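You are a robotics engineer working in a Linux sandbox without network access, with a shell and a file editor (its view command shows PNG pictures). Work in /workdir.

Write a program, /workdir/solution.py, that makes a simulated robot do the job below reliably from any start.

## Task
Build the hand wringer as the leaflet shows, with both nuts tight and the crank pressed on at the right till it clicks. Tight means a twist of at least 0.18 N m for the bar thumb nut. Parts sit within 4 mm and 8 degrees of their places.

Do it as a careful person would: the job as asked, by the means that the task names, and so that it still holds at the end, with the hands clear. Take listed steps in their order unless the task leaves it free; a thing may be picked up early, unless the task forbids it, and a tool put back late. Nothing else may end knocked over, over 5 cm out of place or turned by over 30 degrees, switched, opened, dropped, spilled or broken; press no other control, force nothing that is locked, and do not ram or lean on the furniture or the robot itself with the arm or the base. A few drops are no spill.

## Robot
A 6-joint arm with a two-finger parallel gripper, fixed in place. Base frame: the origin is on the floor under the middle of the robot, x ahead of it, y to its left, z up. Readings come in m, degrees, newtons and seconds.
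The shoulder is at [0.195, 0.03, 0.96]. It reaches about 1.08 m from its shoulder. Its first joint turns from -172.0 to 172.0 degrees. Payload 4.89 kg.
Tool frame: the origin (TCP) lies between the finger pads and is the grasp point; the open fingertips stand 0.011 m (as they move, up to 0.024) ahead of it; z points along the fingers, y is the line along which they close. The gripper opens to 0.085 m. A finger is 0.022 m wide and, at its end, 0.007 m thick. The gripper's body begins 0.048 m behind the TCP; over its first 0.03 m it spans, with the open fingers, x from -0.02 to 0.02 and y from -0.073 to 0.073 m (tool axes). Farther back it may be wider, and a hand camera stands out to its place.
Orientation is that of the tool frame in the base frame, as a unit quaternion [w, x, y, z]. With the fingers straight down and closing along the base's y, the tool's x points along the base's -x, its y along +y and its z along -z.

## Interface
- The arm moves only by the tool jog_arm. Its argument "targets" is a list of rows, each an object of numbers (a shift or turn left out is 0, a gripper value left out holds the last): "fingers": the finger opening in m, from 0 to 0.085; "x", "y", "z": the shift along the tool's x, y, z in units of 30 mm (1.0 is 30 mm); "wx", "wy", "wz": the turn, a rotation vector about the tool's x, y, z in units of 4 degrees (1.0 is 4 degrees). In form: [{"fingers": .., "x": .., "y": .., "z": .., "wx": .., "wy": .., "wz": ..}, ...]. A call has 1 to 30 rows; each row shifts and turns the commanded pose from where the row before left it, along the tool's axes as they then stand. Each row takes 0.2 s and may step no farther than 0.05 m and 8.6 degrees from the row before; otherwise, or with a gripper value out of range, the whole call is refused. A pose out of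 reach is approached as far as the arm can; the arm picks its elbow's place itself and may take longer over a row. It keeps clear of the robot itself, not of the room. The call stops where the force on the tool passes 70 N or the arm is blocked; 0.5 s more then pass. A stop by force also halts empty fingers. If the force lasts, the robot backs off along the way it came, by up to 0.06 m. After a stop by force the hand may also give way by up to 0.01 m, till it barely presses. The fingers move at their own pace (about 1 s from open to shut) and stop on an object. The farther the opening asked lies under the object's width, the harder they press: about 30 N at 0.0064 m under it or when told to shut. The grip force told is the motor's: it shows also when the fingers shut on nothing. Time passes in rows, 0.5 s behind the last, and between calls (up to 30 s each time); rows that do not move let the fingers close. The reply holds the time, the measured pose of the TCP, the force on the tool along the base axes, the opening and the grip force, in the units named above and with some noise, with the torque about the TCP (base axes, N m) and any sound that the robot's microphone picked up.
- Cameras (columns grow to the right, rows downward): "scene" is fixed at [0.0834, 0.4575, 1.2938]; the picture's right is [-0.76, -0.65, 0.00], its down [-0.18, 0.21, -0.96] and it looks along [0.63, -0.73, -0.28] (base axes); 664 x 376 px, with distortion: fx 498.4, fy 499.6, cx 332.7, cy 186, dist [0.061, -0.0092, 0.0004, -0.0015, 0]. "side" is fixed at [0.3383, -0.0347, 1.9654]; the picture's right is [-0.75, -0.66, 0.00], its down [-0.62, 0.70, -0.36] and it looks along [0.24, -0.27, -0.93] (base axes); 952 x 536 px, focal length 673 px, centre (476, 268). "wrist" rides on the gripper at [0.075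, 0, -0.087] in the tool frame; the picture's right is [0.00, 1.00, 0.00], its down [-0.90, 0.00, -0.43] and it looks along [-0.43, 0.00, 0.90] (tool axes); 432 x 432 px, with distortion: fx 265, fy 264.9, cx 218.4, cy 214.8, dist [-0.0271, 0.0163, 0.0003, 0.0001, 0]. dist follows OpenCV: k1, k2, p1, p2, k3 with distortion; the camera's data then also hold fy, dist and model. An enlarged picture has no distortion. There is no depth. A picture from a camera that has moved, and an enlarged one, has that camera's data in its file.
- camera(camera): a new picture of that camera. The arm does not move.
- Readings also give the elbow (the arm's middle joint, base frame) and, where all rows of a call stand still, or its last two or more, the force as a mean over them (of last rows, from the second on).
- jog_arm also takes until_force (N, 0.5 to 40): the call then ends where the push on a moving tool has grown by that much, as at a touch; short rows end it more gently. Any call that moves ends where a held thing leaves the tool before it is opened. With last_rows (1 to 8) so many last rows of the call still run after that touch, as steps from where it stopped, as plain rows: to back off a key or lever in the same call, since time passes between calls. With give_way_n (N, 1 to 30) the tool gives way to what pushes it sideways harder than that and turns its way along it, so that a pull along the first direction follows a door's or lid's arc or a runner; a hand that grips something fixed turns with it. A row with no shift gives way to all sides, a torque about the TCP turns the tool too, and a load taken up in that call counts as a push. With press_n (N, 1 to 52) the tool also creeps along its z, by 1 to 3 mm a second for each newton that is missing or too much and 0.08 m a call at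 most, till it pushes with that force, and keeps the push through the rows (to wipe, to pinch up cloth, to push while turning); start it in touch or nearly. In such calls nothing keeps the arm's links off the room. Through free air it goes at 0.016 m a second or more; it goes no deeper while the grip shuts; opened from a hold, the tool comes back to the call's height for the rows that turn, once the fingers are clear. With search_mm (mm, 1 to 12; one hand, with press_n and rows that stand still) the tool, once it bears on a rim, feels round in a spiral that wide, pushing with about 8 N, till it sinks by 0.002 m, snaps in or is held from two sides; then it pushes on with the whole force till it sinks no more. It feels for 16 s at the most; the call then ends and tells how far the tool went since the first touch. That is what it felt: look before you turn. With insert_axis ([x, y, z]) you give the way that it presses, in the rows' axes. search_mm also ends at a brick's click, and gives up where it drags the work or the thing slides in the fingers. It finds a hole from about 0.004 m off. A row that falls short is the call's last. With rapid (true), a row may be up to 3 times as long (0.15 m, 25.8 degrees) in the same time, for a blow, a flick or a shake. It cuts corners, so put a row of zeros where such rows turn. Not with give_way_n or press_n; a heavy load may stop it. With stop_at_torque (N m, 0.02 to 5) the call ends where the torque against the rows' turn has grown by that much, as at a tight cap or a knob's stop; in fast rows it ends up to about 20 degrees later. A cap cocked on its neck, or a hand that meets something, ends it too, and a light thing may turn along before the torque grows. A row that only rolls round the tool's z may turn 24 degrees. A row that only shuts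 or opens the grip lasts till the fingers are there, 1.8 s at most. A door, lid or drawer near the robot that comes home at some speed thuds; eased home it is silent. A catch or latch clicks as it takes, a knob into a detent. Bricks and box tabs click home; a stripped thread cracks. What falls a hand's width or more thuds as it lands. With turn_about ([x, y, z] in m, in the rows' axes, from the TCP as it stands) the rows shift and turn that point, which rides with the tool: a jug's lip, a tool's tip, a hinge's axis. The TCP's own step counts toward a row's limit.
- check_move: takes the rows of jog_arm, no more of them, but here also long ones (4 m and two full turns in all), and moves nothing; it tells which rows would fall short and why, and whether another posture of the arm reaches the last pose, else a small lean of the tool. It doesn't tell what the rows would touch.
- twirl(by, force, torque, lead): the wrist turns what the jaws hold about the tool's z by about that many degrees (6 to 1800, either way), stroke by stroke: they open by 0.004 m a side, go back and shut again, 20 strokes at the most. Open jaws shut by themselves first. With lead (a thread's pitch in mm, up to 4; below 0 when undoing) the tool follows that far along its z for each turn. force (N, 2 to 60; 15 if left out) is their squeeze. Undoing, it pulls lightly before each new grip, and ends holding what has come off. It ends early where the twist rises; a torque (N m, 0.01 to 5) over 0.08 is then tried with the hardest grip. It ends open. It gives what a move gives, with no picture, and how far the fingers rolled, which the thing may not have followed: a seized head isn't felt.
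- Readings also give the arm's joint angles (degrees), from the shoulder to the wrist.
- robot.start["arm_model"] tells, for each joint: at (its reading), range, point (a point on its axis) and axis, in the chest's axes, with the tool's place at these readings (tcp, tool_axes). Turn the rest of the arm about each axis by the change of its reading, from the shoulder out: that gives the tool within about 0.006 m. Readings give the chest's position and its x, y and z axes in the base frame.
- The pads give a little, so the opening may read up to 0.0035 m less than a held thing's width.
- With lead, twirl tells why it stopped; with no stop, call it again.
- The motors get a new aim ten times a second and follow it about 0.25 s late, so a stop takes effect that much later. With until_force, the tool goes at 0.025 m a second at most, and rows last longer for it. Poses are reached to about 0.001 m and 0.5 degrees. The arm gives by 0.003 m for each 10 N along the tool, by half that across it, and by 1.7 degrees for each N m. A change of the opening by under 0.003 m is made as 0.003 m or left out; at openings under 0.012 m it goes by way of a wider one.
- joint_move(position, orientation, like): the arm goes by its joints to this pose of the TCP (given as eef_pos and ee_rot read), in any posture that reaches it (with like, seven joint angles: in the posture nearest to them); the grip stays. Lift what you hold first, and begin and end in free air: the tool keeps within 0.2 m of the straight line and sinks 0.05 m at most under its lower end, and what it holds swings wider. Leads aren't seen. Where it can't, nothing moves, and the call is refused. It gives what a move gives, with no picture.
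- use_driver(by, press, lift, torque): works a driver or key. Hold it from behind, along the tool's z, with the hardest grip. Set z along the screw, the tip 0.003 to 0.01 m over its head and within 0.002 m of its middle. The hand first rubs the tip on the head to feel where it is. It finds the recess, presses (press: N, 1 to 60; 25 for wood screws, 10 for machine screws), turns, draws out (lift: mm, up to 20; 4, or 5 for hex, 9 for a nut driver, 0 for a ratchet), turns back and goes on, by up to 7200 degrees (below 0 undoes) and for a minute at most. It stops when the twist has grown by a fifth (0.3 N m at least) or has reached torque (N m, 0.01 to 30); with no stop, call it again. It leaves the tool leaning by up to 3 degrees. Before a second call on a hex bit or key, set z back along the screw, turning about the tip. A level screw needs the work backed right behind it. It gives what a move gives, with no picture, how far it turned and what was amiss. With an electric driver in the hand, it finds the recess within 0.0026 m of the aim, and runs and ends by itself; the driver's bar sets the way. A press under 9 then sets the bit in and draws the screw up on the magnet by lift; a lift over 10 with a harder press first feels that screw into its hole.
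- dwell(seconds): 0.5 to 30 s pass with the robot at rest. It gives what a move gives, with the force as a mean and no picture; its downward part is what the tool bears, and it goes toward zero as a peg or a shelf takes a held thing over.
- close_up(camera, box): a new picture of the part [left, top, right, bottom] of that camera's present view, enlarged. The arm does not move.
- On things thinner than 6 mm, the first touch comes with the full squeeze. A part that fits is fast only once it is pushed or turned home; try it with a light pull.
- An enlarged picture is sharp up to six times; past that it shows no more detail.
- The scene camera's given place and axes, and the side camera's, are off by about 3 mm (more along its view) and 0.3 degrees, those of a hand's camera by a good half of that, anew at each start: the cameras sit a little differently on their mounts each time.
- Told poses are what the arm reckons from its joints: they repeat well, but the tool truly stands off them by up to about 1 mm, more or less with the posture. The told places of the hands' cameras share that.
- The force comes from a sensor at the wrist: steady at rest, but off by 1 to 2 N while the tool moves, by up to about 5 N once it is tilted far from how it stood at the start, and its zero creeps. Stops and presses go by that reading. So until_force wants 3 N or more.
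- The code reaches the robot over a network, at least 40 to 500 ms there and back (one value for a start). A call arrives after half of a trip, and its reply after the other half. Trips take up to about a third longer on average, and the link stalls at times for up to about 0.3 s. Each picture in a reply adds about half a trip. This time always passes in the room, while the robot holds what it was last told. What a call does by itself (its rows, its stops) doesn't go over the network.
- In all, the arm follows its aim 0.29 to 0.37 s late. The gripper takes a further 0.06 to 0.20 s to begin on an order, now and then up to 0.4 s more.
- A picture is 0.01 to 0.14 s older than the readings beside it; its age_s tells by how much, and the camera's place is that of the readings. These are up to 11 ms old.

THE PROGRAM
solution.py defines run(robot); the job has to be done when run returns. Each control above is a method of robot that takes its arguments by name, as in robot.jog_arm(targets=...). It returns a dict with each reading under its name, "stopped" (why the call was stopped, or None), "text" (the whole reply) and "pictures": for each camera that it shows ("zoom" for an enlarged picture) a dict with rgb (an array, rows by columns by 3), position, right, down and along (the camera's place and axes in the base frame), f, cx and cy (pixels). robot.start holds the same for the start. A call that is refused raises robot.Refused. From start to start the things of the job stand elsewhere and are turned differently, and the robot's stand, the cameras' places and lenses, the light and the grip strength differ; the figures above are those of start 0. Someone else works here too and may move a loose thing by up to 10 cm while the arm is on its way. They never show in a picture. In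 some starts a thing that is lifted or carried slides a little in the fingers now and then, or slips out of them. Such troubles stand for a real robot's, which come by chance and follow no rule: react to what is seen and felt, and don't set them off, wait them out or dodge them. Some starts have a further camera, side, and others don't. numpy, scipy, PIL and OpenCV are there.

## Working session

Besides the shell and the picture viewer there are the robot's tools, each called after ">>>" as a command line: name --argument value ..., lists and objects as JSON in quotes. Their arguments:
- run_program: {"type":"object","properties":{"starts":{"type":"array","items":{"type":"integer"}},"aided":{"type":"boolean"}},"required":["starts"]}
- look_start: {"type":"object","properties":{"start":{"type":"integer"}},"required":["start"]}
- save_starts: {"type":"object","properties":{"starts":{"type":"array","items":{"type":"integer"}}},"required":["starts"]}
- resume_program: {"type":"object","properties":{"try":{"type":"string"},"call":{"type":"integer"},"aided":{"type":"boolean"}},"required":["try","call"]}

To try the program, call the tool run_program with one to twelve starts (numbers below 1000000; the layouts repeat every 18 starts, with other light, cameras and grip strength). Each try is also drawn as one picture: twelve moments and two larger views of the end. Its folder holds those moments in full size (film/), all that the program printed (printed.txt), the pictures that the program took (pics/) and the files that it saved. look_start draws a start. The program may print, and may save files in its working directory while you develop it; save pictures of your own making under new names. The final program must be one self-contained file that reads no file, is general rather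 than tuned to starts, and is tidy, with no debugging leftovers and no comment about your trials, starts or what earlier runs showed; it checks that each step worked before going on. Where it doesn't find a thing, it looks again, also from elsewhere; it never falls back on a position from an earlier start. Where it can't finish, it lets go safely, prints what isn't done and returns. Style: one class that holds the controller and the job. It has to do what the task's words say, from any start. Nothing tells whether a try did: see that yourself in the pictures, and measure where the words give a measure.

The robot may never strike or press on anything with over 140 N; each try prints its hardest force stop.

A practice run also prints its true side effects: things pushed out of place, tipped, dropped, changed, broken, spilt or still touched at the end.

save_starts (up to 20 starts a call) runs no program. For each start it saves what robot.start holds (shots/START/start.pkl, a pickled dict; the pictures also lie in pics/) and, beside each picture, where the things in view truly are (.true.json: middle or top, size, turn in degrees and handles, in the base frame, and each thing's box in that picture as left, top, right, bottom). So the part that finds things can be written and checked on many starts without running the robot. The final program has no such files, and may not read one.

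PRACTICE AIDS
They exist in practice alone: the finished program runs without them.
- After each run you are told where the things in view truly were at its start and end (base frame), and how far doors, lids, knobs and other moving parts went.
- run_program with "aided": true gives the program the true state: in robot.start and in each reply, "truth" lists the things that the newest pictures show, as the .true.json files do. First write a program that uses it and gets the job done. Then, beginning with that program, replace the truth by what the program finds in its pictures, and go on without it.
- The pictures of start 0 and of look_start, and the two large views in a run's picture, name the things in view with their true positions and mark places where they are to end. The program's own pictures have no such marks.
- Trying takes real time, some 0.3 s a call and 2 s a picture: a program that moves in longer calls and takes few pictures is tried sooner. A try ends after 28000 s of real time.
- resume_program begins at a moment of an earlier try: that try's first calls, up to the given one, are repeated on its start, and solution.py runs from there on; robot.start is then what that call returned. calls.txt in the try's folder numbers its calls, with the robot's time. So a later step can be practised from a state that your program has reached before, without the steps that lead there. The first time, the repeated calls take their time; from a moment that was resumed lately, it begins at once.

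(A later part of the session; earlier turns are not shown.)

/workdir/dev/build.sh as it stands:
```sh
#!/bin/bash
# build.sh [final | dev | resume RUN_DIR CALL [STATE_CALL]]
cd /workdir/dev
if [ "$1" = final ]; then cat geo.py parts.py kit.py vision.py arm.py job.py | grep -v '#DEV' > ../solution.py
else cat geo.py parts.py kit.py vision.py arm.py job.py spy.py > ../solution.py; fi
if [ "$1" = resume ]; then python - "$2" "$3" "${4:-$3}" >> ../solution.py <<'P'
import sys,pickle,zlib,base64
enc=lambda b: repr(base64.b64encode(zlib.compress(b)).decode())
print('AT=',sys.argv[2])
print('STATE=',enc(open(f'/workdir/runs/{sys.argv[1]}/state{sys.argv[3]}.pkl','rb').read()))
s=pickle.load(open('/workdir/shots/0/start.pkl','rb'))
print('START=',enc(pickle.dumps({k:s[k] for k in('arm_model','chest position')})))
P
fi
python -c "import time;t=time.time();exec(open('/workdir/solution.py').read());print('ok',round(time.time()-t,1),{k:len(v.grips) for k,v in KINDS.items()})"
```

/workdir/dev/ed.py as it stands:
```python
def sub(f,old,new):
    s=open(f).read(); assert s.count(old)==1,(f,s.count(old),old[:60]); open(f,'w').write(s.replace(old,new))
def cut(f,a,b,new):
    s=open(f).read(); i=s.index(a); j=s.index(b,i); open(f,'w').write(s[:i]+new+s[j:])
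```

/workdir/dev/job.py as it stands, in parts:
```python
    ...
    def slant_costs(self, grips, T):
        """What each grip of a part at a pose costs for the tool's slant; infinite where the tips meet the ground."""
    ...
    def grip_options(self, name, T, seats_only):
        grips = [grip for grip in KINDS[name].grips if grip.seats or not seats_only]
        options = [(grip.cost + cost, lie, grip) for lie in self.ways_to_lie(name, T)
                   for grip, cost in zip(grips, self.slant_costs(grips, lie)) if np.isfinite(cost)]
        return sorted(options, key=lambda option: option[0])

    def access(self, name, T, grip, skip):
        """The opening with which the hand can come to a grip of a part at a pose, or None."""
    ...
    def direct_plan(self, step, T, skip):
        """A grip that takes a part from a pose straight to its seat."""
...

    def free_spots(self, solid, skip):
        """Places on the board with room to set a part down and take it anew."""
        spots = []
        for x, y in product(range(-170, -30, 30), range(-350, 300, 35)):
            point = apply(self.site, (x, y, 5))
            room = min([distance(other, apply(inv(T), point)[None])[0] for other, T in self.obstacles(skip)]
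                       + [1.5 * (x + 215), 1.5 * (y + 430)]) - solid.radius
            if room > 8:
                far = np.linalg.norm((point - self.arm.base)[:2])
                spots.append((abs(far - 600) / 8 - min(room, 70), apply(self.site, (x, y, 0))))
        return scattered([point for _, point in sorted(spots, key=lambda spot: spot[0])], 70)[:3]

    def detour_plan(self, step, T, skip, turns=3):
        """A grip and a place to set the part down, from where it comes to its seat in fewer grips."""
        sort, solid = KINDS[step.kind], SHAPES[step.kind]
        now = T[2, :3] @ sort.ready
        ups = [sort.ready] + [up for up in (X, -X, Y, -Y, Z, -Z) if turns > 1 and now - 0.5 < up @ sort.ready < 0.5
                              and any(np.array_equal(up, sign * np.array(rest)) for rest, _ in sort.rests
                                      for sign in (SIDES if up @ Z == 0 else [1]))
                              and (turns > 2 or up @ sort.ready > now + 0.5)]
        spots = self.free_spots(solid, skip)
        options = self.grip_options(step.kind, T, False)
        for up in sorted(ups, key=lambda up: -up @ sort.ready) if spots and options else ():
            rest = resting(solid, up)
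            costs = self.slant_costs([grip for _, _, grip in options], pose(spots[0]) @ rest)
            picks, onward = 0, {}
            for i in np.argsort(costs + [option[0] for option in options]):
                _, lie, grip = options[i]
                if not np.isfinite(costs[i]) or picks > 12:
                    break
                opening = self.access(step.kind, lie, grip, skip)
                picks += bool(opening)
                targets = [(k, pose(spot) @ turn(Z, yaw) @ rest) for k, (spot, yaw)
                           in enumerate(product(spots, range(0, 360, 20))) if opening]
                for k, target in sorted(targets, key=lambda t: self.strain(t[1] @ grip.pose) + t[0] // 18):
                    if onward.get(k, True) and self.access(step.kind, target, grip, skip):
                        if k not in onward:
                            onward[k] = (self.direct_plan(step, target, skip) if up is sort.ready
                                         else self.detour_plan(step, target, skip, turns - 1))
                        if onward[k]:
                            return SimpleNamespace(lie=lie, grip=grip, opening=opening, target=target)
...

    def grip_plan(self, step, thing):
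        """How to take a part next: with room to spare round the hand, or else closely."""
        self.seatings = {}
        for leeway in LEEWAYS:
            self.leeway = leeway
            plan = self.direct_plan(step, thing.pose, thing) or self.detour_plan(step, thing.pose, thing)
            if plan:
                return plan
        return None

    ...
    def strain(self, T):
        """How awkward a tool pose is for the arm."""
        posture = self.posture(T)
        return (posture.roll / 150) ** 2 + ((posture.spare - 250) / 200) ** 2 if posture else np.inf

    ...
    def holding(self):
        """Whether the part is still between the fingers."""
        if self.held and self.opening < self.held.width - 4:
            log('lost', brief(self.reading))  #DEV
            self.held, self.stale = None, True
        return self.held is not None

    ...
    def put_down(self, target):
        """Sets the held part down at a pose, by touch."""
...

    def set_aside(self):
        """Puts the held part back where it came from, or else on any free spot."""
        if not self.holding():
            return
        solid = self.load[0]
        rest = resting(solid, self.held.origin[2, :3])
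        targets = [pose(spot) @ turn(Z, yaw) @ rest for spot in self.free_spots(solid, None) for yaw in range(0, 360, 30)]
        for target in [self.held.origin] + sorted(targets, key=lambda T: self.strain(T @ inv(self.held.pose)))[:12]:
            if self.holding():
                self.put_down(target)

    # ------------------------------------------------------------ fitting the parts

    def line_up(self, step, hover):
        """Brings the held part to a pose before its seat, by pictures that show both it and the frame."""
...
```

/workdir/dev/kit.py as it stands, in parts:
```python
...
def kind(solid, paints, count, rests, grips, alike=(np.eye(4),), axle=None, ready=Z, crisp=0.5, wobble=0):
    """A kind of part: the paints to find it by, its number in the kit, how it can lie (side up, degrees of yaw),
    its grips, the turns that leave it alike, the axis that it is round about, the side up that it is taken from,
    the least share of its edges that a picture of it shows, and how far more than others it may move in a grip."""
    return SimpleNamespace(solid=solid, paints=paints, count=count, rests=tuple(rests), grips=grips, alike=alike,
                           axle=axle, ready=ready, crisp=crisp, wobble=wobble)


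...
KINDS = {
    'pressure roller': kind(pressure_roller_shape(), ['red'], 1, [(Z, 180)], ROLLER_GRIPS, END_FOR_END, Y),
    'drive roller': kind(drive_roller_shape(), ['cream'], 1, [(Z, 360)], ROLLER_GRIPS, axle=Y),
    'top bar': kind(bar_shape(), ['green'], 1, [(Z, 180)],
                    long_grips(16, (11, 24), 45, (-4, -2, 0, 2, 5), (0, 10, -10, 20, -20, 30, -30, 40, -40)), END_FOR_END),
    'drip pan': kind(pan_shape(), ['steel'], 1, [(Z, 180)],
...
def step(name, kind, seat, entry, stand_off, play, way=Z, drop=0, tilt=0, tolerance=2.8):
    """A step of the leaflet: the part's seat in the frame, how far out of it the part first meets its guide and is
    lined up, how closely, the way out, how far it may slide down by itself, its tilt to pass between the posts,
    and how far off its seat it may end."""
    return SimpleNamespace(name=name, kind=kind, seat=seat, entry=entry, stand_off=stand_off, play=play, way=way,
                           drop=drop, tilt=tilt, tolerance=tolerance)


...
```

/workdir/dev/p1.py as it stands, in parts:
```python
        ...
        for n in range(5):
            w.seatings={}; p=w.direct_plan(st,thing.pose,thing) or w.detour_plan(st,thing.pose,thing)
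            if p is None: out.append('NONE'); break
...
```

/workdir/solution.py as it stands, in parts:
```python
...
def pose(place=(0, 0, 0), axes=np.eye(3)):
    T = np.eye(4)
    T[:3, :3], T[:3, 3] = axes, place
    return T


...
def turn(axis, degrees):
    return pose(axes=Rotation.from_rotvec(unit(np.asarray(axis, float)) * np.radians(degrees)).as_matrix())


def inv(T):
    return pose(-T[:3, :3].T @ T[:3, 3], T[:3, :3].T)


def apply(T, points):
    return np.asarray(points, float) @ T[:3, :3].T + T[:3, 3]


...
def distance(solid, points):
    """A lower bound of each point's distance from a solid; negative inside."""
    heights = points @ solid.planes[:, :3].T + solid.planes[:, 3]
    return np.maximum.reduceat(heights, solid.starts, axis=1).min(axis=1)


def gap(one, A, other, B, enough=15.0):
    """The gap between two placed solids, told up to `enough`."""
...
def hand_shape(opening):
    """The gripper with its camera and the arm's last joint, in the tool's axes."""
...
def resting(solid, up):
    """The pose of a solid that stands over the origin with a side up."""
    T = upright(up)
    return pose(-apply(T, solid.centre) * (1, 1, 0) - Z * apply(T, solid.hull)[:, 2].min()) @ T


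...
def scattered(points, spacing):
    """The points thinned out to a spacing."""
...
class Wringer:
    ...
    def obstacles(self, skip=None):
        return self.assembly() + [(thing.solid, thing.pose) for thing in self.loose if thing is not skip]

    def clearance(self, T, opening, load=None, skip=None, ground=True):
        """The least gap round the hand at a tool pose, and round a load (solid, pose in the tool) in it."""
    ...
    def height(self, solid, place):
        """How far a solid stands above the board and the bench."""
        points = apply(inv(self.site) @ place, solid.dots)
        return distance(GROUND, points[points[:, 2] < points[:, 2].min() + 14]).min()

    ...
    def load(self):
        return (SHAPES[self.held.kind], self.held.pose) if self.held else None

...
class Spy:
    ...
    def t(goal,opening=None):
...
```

```bash
cd /workdir/dev; export OMP_NUM_THREADS=1; python - <<'E'
from ed import *
sub('kit.py','''    return SimpleNamespace(solid=solid, paints=paints,''','''    sides = [up for up in (X, -X, Y, -Y, Z, -Z)
             if any(np.allclose(up, apply(spin, rest)) for rest, _ in rests for spin in alike)]
    return SimpleNamespace(solid=solid, paints=paints,''')
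sub('kit.py','axle=axle, ready=ready,','sides=sides, axle=axle, ready=ready,')
cut('job.py','    def free_spots(','    def grip_plan(','''    def free_spots(self, solid, skip):
        """Places on the board with room to set a part down and take it anew."""
        spots = []
        for x, y in product(range(-170, -30, 30), range(-350, 300, 35)):
            point = apply(self.site, (x, y, 5))
            room = min([distance(other, apply(inv(T), point)[None])[0] for other, T in self.obstacles(skip)]
                       + [1.5 * (x + 215), 1.5 * (y + 430)]) - min(solid.radius, 45)
            if room > 8:
                far = np.linalg.norm((point - self.arm.base)[:2])
                spots.append((abs(far - 600) / 8 - min(room, 70), apply(self.site, (x, y, 0))))
        return scattered([point for _, point in sorted(spots, key=lambda spot: spot[0])], 70)

    def free_poses(self, solid, up, skip):
        """Poses of a part that lies free on the board with a side up, at the three best places, and their rank."""
        rest, places = resting(solid, up), []
        for spot in self.free_spots(solid, skip):
            poses = [pose(spot) @ turn(Z, yaw) @ rest for yaw in range(0, 360, 20)]
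            poses = [T for T in poses if (apply(inv(self.site) @ T, solid.hull)[:, :2] > (-220, -435)).all()
                     and all(gap(solid, T, *other) > 8 for other in self.obstacles(skip))]
            places += [poses] if poses else []
            if len(places) == 3:
                break
        return [(T, rank) for rank, poses in enumerate(places) for T in poses]

    def detour_plan(self, step, T, skip, turns=3):
        """A grip and a place to set the part down, from where it comes to its seat in fewer grips."""
        sort = KINDS[step.kind]
        now = T[2, :3] @ sort.ready
        ups = [sort.ready] + [up for up in sort.sides if turns > 1 and now - 0.5 < up @ sort.ready < 0.5
                              and (turns > 2 or up @ sort.ready > now + 0.5)]
        options = self.grip_options(step.kind, T, False)
        for up in sorted(ups, key=lambda up: -up @ sort.ready) if options else ():
            targets = self.free_poses(sort.solid, up, skip)
            if not targets:
                continue
            costs = self.slant_costs([grip for _, _, grip in options], targets[0][0])
            picks, onward = 0, {}
            for i in np.argsort(costs + [option[0] for option in options]):
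                _, lie, grip = options[i]
                if not np.isfinite(costs[i]) or picks > 12:
                    break
                opening = self.access(step.kind, lie, grip, skip)
                if not opening:
                    continue
                picks += 1
                for target, _ in sorted(targets, key=lambda t: self.strain(t[0] @ grip.pose) + t[1]):
                    if onward.get(id(target), True) and self.access(step.kind, target, grip, skip):
                        if id(target) not in onward:
                            onward[id(target)] = (self.direct_plan(step, target, skip) if up is sort.ready
                                                  else self.detour_plan(step, target, skip, turns - 1))
                        if onward[id(target)]:
                            return SimpleNamespace(lie=lie, grip=grip, opening=opening, target=target)
        return None

''')
cut('job.py','    def set_aside(','    # ------------------------------------------------------------ fitting','''    def set_aside(self):
        """Lays the held part on a free spot, or else back where it came from."""
        if not self.holding():
            return
        origin, grip = self.held.origin, inv(self.held.pose)
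        up = max(KINDS[self.held.kind].sides, key=lambda side: side @ origin[2, :3])
        targets = sorted(self.free_poses(self.load[0], up, None), key=lambda t: self.strain(t[0] @ grip) + t[1])
        targets = [T for T, _ in targets if self.clearance(T @ grip, self.opening + 7, ground=False) > 2.5
                   and self.height(hand_shape(round(self.opening)), T @ grip) > 0]
        for target in targets[:6] + [origin]:
            if self.holding():
                self.put_down(target)

''')
s=open('p1.py').read().replace("w.seatings={}; p=w.direct_plan(st,thing.pose,thing) or w.detour_plan(st,thing.pose,thing)","p=w.grip_plan(st,thing)"); open('p1.py','w').write(s)
E
python p1.py 1,20,22,28,30,32,35 | cut -c1-150 | grep -v drip; ./build.sh resume 017_start39 246 227; echo 'del STEPS[5:]' >> ../solution.py
```

```text
/workdir/runs/006_start1
   left bearing 4.7s sl15 c1.2 o37 tip[4,0,11] drop0 z[ 0.71 -0.   -0.71] x[-0.7 -0.  -0.7]
   right bearin 6.5s sl0 c1.8 o37 tip[4,0,12] drop24 z[ 0. -0. -1.] x[-1. -0. -0.]
   left thumb n 3.0s sl15 c0.4 o40 tip[2,0,-3] -> [-140. -105.    7.] sl15; sl0 c0.3 o40 tip[0,0,-4] drop0 z[ 0. -0. -1.] x[-0.9  0.5 -0. ]
   crank 9.3s sl44 c1.3 o32 tip[2,-34,-48] -> [-162. -249.    0.] sl45; sl55 c0.5 o38 tip[0,-11,-5] drop0 z[-0.    0.57 -0.82] x[-0.   0.8  0.6]
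/workdir/runs/007_start20
   left bearing 10.5s sl0 c0.9 o37 tip[8,0,2] -> [-140. -140.    0.] sl0; sl45 c1.2 o37 tip[-4,0,11] drop0 z[ 0.71  0.   -0.71] x[-0.7 -0.  -0.7]
   right bearin 7.1s sl45 c1.1 o37 tip[-2,0,10] drop0 z[ 0.71  0.   -0.71] x[-0.7 -0.  -0.7]
   crank 0.8s sl44 c1.2 o32 tip[1,-29,-48] -> [-148. -224.    0.] sl45; sl15 c0.4 o38 tip[0,-5,-2] drop0 z[-0.    0.97 -0.26] x[0.  0.3 1. ]
/workdir/runs/007_start22
   left bearing 4.2s sl0 c1.8 o37 tip[-4,0,12] drop24 z[-0. -0. -1.] x[-1. -0.  0.]
   right bearin 7.7s sl45 c0.9 o37 tip[1,0,8] drop0 z[ 0.71  0.   -0.71] x[0.7 0.  0.7]
   right thumb  7.3s sl14 c0.9 o40 tip[-7,0,2] -> [-140.  -70.    7.] sl15; sl60 c1.3 o40 tip[-5,0,-4] -> [-140.  -70.   13.] sl30; sl30 c0.7 o40 tip[
   crank 23.5s sl5 c0.3 o32 tip[-6,-39,-48] -> [-169. -263.   12.] sl0; sl45 c0.4 o32 tip[-2,-30,-48] -> [-162. -249.    0.] sl45; sl60 c0.5 o38 tip[0
/workdir/runs/007_start28
   left bearing 8.2s sl45 c1.2 o37 tip[-4,0,11] drop0 z[ 0.71  0.   -0.71] x[-0.7  0.  -0.7]
   right bearin 6.4s sl45 c1.1 o37 tip[-2,0,10] drop0 z[ 0.71  0.   -0.71] x[-0.7  0.  -0.7]
   left thumb n 3.1s sl28 c0.5 o40 tip[-7,0,0] -> [-140.  -70.    7.] sl30; sl0 c0.4 o40 tip[0,0,-3] drop0 z[-0.  0. -1.] x[-0.9  0.5  0. ]
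   crank 9.2s sl29 c1.1 o32 tip[0,-32,-48] -> [-154. -262.    0.] sl60; sl55 c0.5 o38 tip[0,-11,-5] drop0 z[-0.    0.58 -0.82] x[-0.   0.8  0.6]
/workdir/runs/007_start30
   left bearing 7.8s sl45 c1.2 o37 tip[4,0,11] drop0 z[ 0.7  -0.   -0.71] x[-0.7 -0.  -0.7]
   right bearin 6.7s sl45 c1.1 o37 tip[-2,0,10] drop0 z[ 0.7  -0.   -0.71] x[-0.7 -0.  -0.7]
   left pressur 2.1s sl0 c0.5 o49 tip[0,2,11] -> [-146.  -54.   12.] sl0; sl45 c0.8 o49 tip[0,-1,10] -> [-140.  -70.   -0.] sl45; sl0 c0.9 o37 tip[0,0
   left thumb n 4.4s sl30 c1.5 o40 tip[-2,0,0] -> [-140.  -70.   13.] sl60; sl30 c1.3 o40 tip[-3,0,5] -> [-140.  -70.    7.] sl60; sl0 c0.3 o40 tip[0,
   crank 15.5s sl5 c0.4 o32 tip[-4,-36,-48] -> [-173. -252.   12.] sl0; sl30 c0.4 o32 tip[-3,-34,-48] -> [-154. -262.   -0.] sl60; sl55 c0.5 o38 tip[0
/workdir/runs/007_start32
   left bearing 10.3s sl45 c1.1 o29 tip[2,0,10] drop0 z[ 0.71  0.   -0.71] x[0.7 0.  0.7]
   right bearin 6.8s sl45 c1.1 o37 tip[-2,0,10] drop0 z[ 0.71  0.   -0.71] x[0.7 0.  0.7]
/workdir/runs/007_start35
   left bearing 3.7s sl0 c1.8 o37 tip[-4,0,12] drop24 z[-0.  0. -1.] x[-1.  0.  0.]
   right bearin 3.8s sl45 c1.1 o37 tip[2,0,10] drop0 z[ 0.71 -0.   -0.71] x[ 0.7 -0.   0.7]
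   crank 5.0s sl43 c1.3 o32 tip[2,-34,-48] -> [-132. -266.    0.] sl45; sl35 c0.6 o38 tip[0,-9,-5] drop0 z[ 0.    0.82 -0.57] x[-0.  -0.6 -0.8]
ok 1.7 {'pressure roller': 260, 'drive roller': 260, 'top bar': 756, 'drip pan': 616, 'crank': 5536, 'pressure block': 3772, 'bearing block': 3764, 'thumb nut': 3960}
```

>>> resume_program --try "runs/017_start39" --call 246 --aided true

```text
start 39: the program ran to its end; ended at 630 s after 109 calls; force stops 0; side effects: none; picture: runs/022_start39/film.png
truly, at the start (base frame, m): drip pan middle [0.452, -0.313, 0.901], turned 102.0 degrees; bearing block middle [0.41, -0.177, 0.905], turned -73.0 degrees; pressure block middle [0.58, -0.09, 0.909], turned -95.0 degrees; bearing block middle [0.488, -0.11, 0.905], turned -80.0 degrees; pressure block middle [0.65, -0.09, 0.909], turned -5.0 degrees; drive roller middle [0.54, 0.07, 0.915], turned -90.0 degrees; pressure roller middle [0.54, -0.01, 0.915], turned -90.0 degrees; top bar middle [0.493, -0.686, 0.904], turned -26.0 degrees; bar thumb nut middle [0.472, -0.542, 0.899], turned -88.0 degrees; bar thumb nut middle [0.63, -0.567, 0.899], turned 88.0 degrees; wringer crank middle [0.438, -0.459, 0.903], turned 53.0 degrees; wringer frame middle [0.6, -0.25, 0.98], turned -90.0 degrees; hand wringer work board middle [0.54, -0.28, 0.896], turned -90.0 degrees
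truly, at the end (base frame, m): drip pan middle [0.6, -0.249, 0.916], turned 90.0 degrees; bearing block middle [0.599, -0.159, 0.955], turned 90.0 degrees; pressure block middle [0.58, -0.088, 0.909], turned -93.0 degrees; bearing block middle [0.6, -0.34, 0.955], turned -90.0 degrees; pressure block middle [0.652, -0.086, 0.909], turned -2.0 degrees; drive roller middle [0.599, -0.262, 0.962], turned -180.0 degrees; pressure roller middle [0.6, -0.25, 0.999], turned -180.0 degrees; top bar middle [0.493, -0.686, 0.904], turned -25.0 degrees; bar thumb nut middle [0.472, -0.542, 0.899], turned -88.0 degrees; bar thumb nut middle [0.63, -0.567, 0.899], turned 88.0 degrees; wringer crank middle [0.438, -0.46, 0.903], turned 53.0 degrees; wringer frame middle [0.6, -0.25, 0.98], turned -90.0 degrees; hand wringer work board middle [0.54, -0.28, 0.896], turned -90.0 degrees
truly, parts that move: counter zero key slides from 0 (shut) to 3 (open) mm: -0 at the start, -0 to -0 on the way, -0 at the end
built 5
```

```bash
cd /workdir; grep -E 'measure|shove|ROUTE|plan|inspect|held|put down|lower' runs/022_start39/log.txt | sed -E 's/ +/ /g' | cut -c1-130 | head -24
```

```text
[254] measure drive roller 3 -0.42 0.16 (-64.7 274.6 19.2 / 0.1 -4.6 -52.7) -2.5
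[272] measure drive roller 3 0.52 0.78 (-5.7 130.4 22.3 / 3.0 -6.6 87.1) 0.4
[272] plan True 475.3
[282] held [0.81, 0.78, 0.37, 0.4, 0.78] 332 (0.2 0.3 0.1 / 0.6 -0.0 0.2) 37.4
[285] put down (-0.6 -1.0 -7.3 / -0.0 -0.2 0.3) [-0.2 -0.9 -1.3]
[293] measure drive roller 3 0.66 0.84 (-56.2 -233.4 18.8 / 4.1 -23.1 19.6) -0.2
[293] plan False 527.6
[303] held [0.93, 0.49, 0.25, 0.49, 0.1] 323 (0.3 -0.5 1.6 / -0.9 -0.0 -0.1) 37.4
[307] held [0.94] 322 (-0.1 -0.1 0.4 / 0.0 0.0 -0.0) 37.4
[311] lower drive roller (0, 0) drop 0 short 2.9 [ 0.4 -0.8 -0.9] [-0.07, 0.02, 0.05] True
[319] inspect drive roller 3 0.83 382 (-0.7 0.4 0.3 / 0.2 0.0 -0.1) 0.9
[325] measure pressure roller 3 0.8 0.9 (-59.4 240.4 22.9 / -7.9 7.7 89.8) 3.7
[325] plan False 580.0
[335] held [0.89, 0.89, 0.89, 0.89, 0.89] 369 (0.1 0.3 0.5 / 0.2 0.0 0.1) 37.4
[339] held [0.81, 0.83, 0.83, 0.82, 0.82] 365 (0.1 0.1 0.8 / -0.1 -0.0 -0.0) 37.4
[342] held [0.83] 363 (0.0 -0.1 0.3 / -0.5 -0.0 -0.0) 37.4
[346] lower pressure roller (0, 0) drop 0 short 0.3 [ 0.1 -0.7 -2.3] [0.05, 0.02, 0.0] True
[354] inspect pressure roller 3 0.92 448 (0.3 0.2 -0.2 / 0.0 0.0 0.2) 0.6
```

```bash
cd /workdir; ls dev; cat dev/build.sh; wc -l dev/{geo,parts,kit,vision,arm,job,spy}.py
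```

```text
H003.pkl
H005.pkl
arm.py
b1.py
b2.py
b3.py
base.py
body.pkl
build.sh
c1.py
c2.py
calib.pkl
colours.pkl
ctl.py
data.py
e1.py
e2.py
e3.py
e4.py
e5.py
e6.py
e7.py
ed.py
ev.sh
f1.py
f2.py
f3.py
f4.py
f5.py
geo.py
job.py
kit.py
m1.py
mont.py
p1.py
p2.py
parts.py
r1.pkl
r1.py
r2.pkl
r2.py
r3.py
shapefit.py
sheet.py
spy.py
t.py
v1.py
v2.py
v3.py
v4.py
v5.py
vision.py
vv.py
#!/bin/bash
# build.sh [final | dev | resume RUN_DIR CALL [STATE_CALL]]
cd /workdir/dev
if [ "$1" = final ]; then cat geo.py parts.py kit.py vision.py arm.py job.py | grep -v '#DEV' > ../solution.py
else cat geo.py parts.py kit.py vision.py arm.py job.py spy.py > ../solution.py; fi
if [ "$1" = resume ]; then python - "$2" "$3" "${4:-$3}" >> ../solution.py <<'P'
import sys,pickle,zlib,base64
enc=lambda b: repr(base64.b64encode(zlib.compress(b)).decode())
print('AT=',sys.argv[2])
print('STATE=',enc(open(f'/workdir/runs/{sys.argv[1]}/state{sys.argv[3]}.pkl','rb').read()))
s=pickle.load(open('/workdir/shots/0/start.pkl','rb'))
print('START=',enc(pickle.dumps({k:s[k] for k in('arm_model','chest position')})))
P
fi
python -c "import time;t=time.time();exec(open('/workdir/solution.py').read());print('ok',round(time.time()-t,1),{k:len(v.grips) for k,v in KINDS.items()})"
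   220 dev/geo.py
   117 dev/parts.py
   116 dev/kit.py
   283 dev/vision.py
   308 dev/arm.py
   824 dev/job.py
    59 dev/spy.py
  1927 total
```

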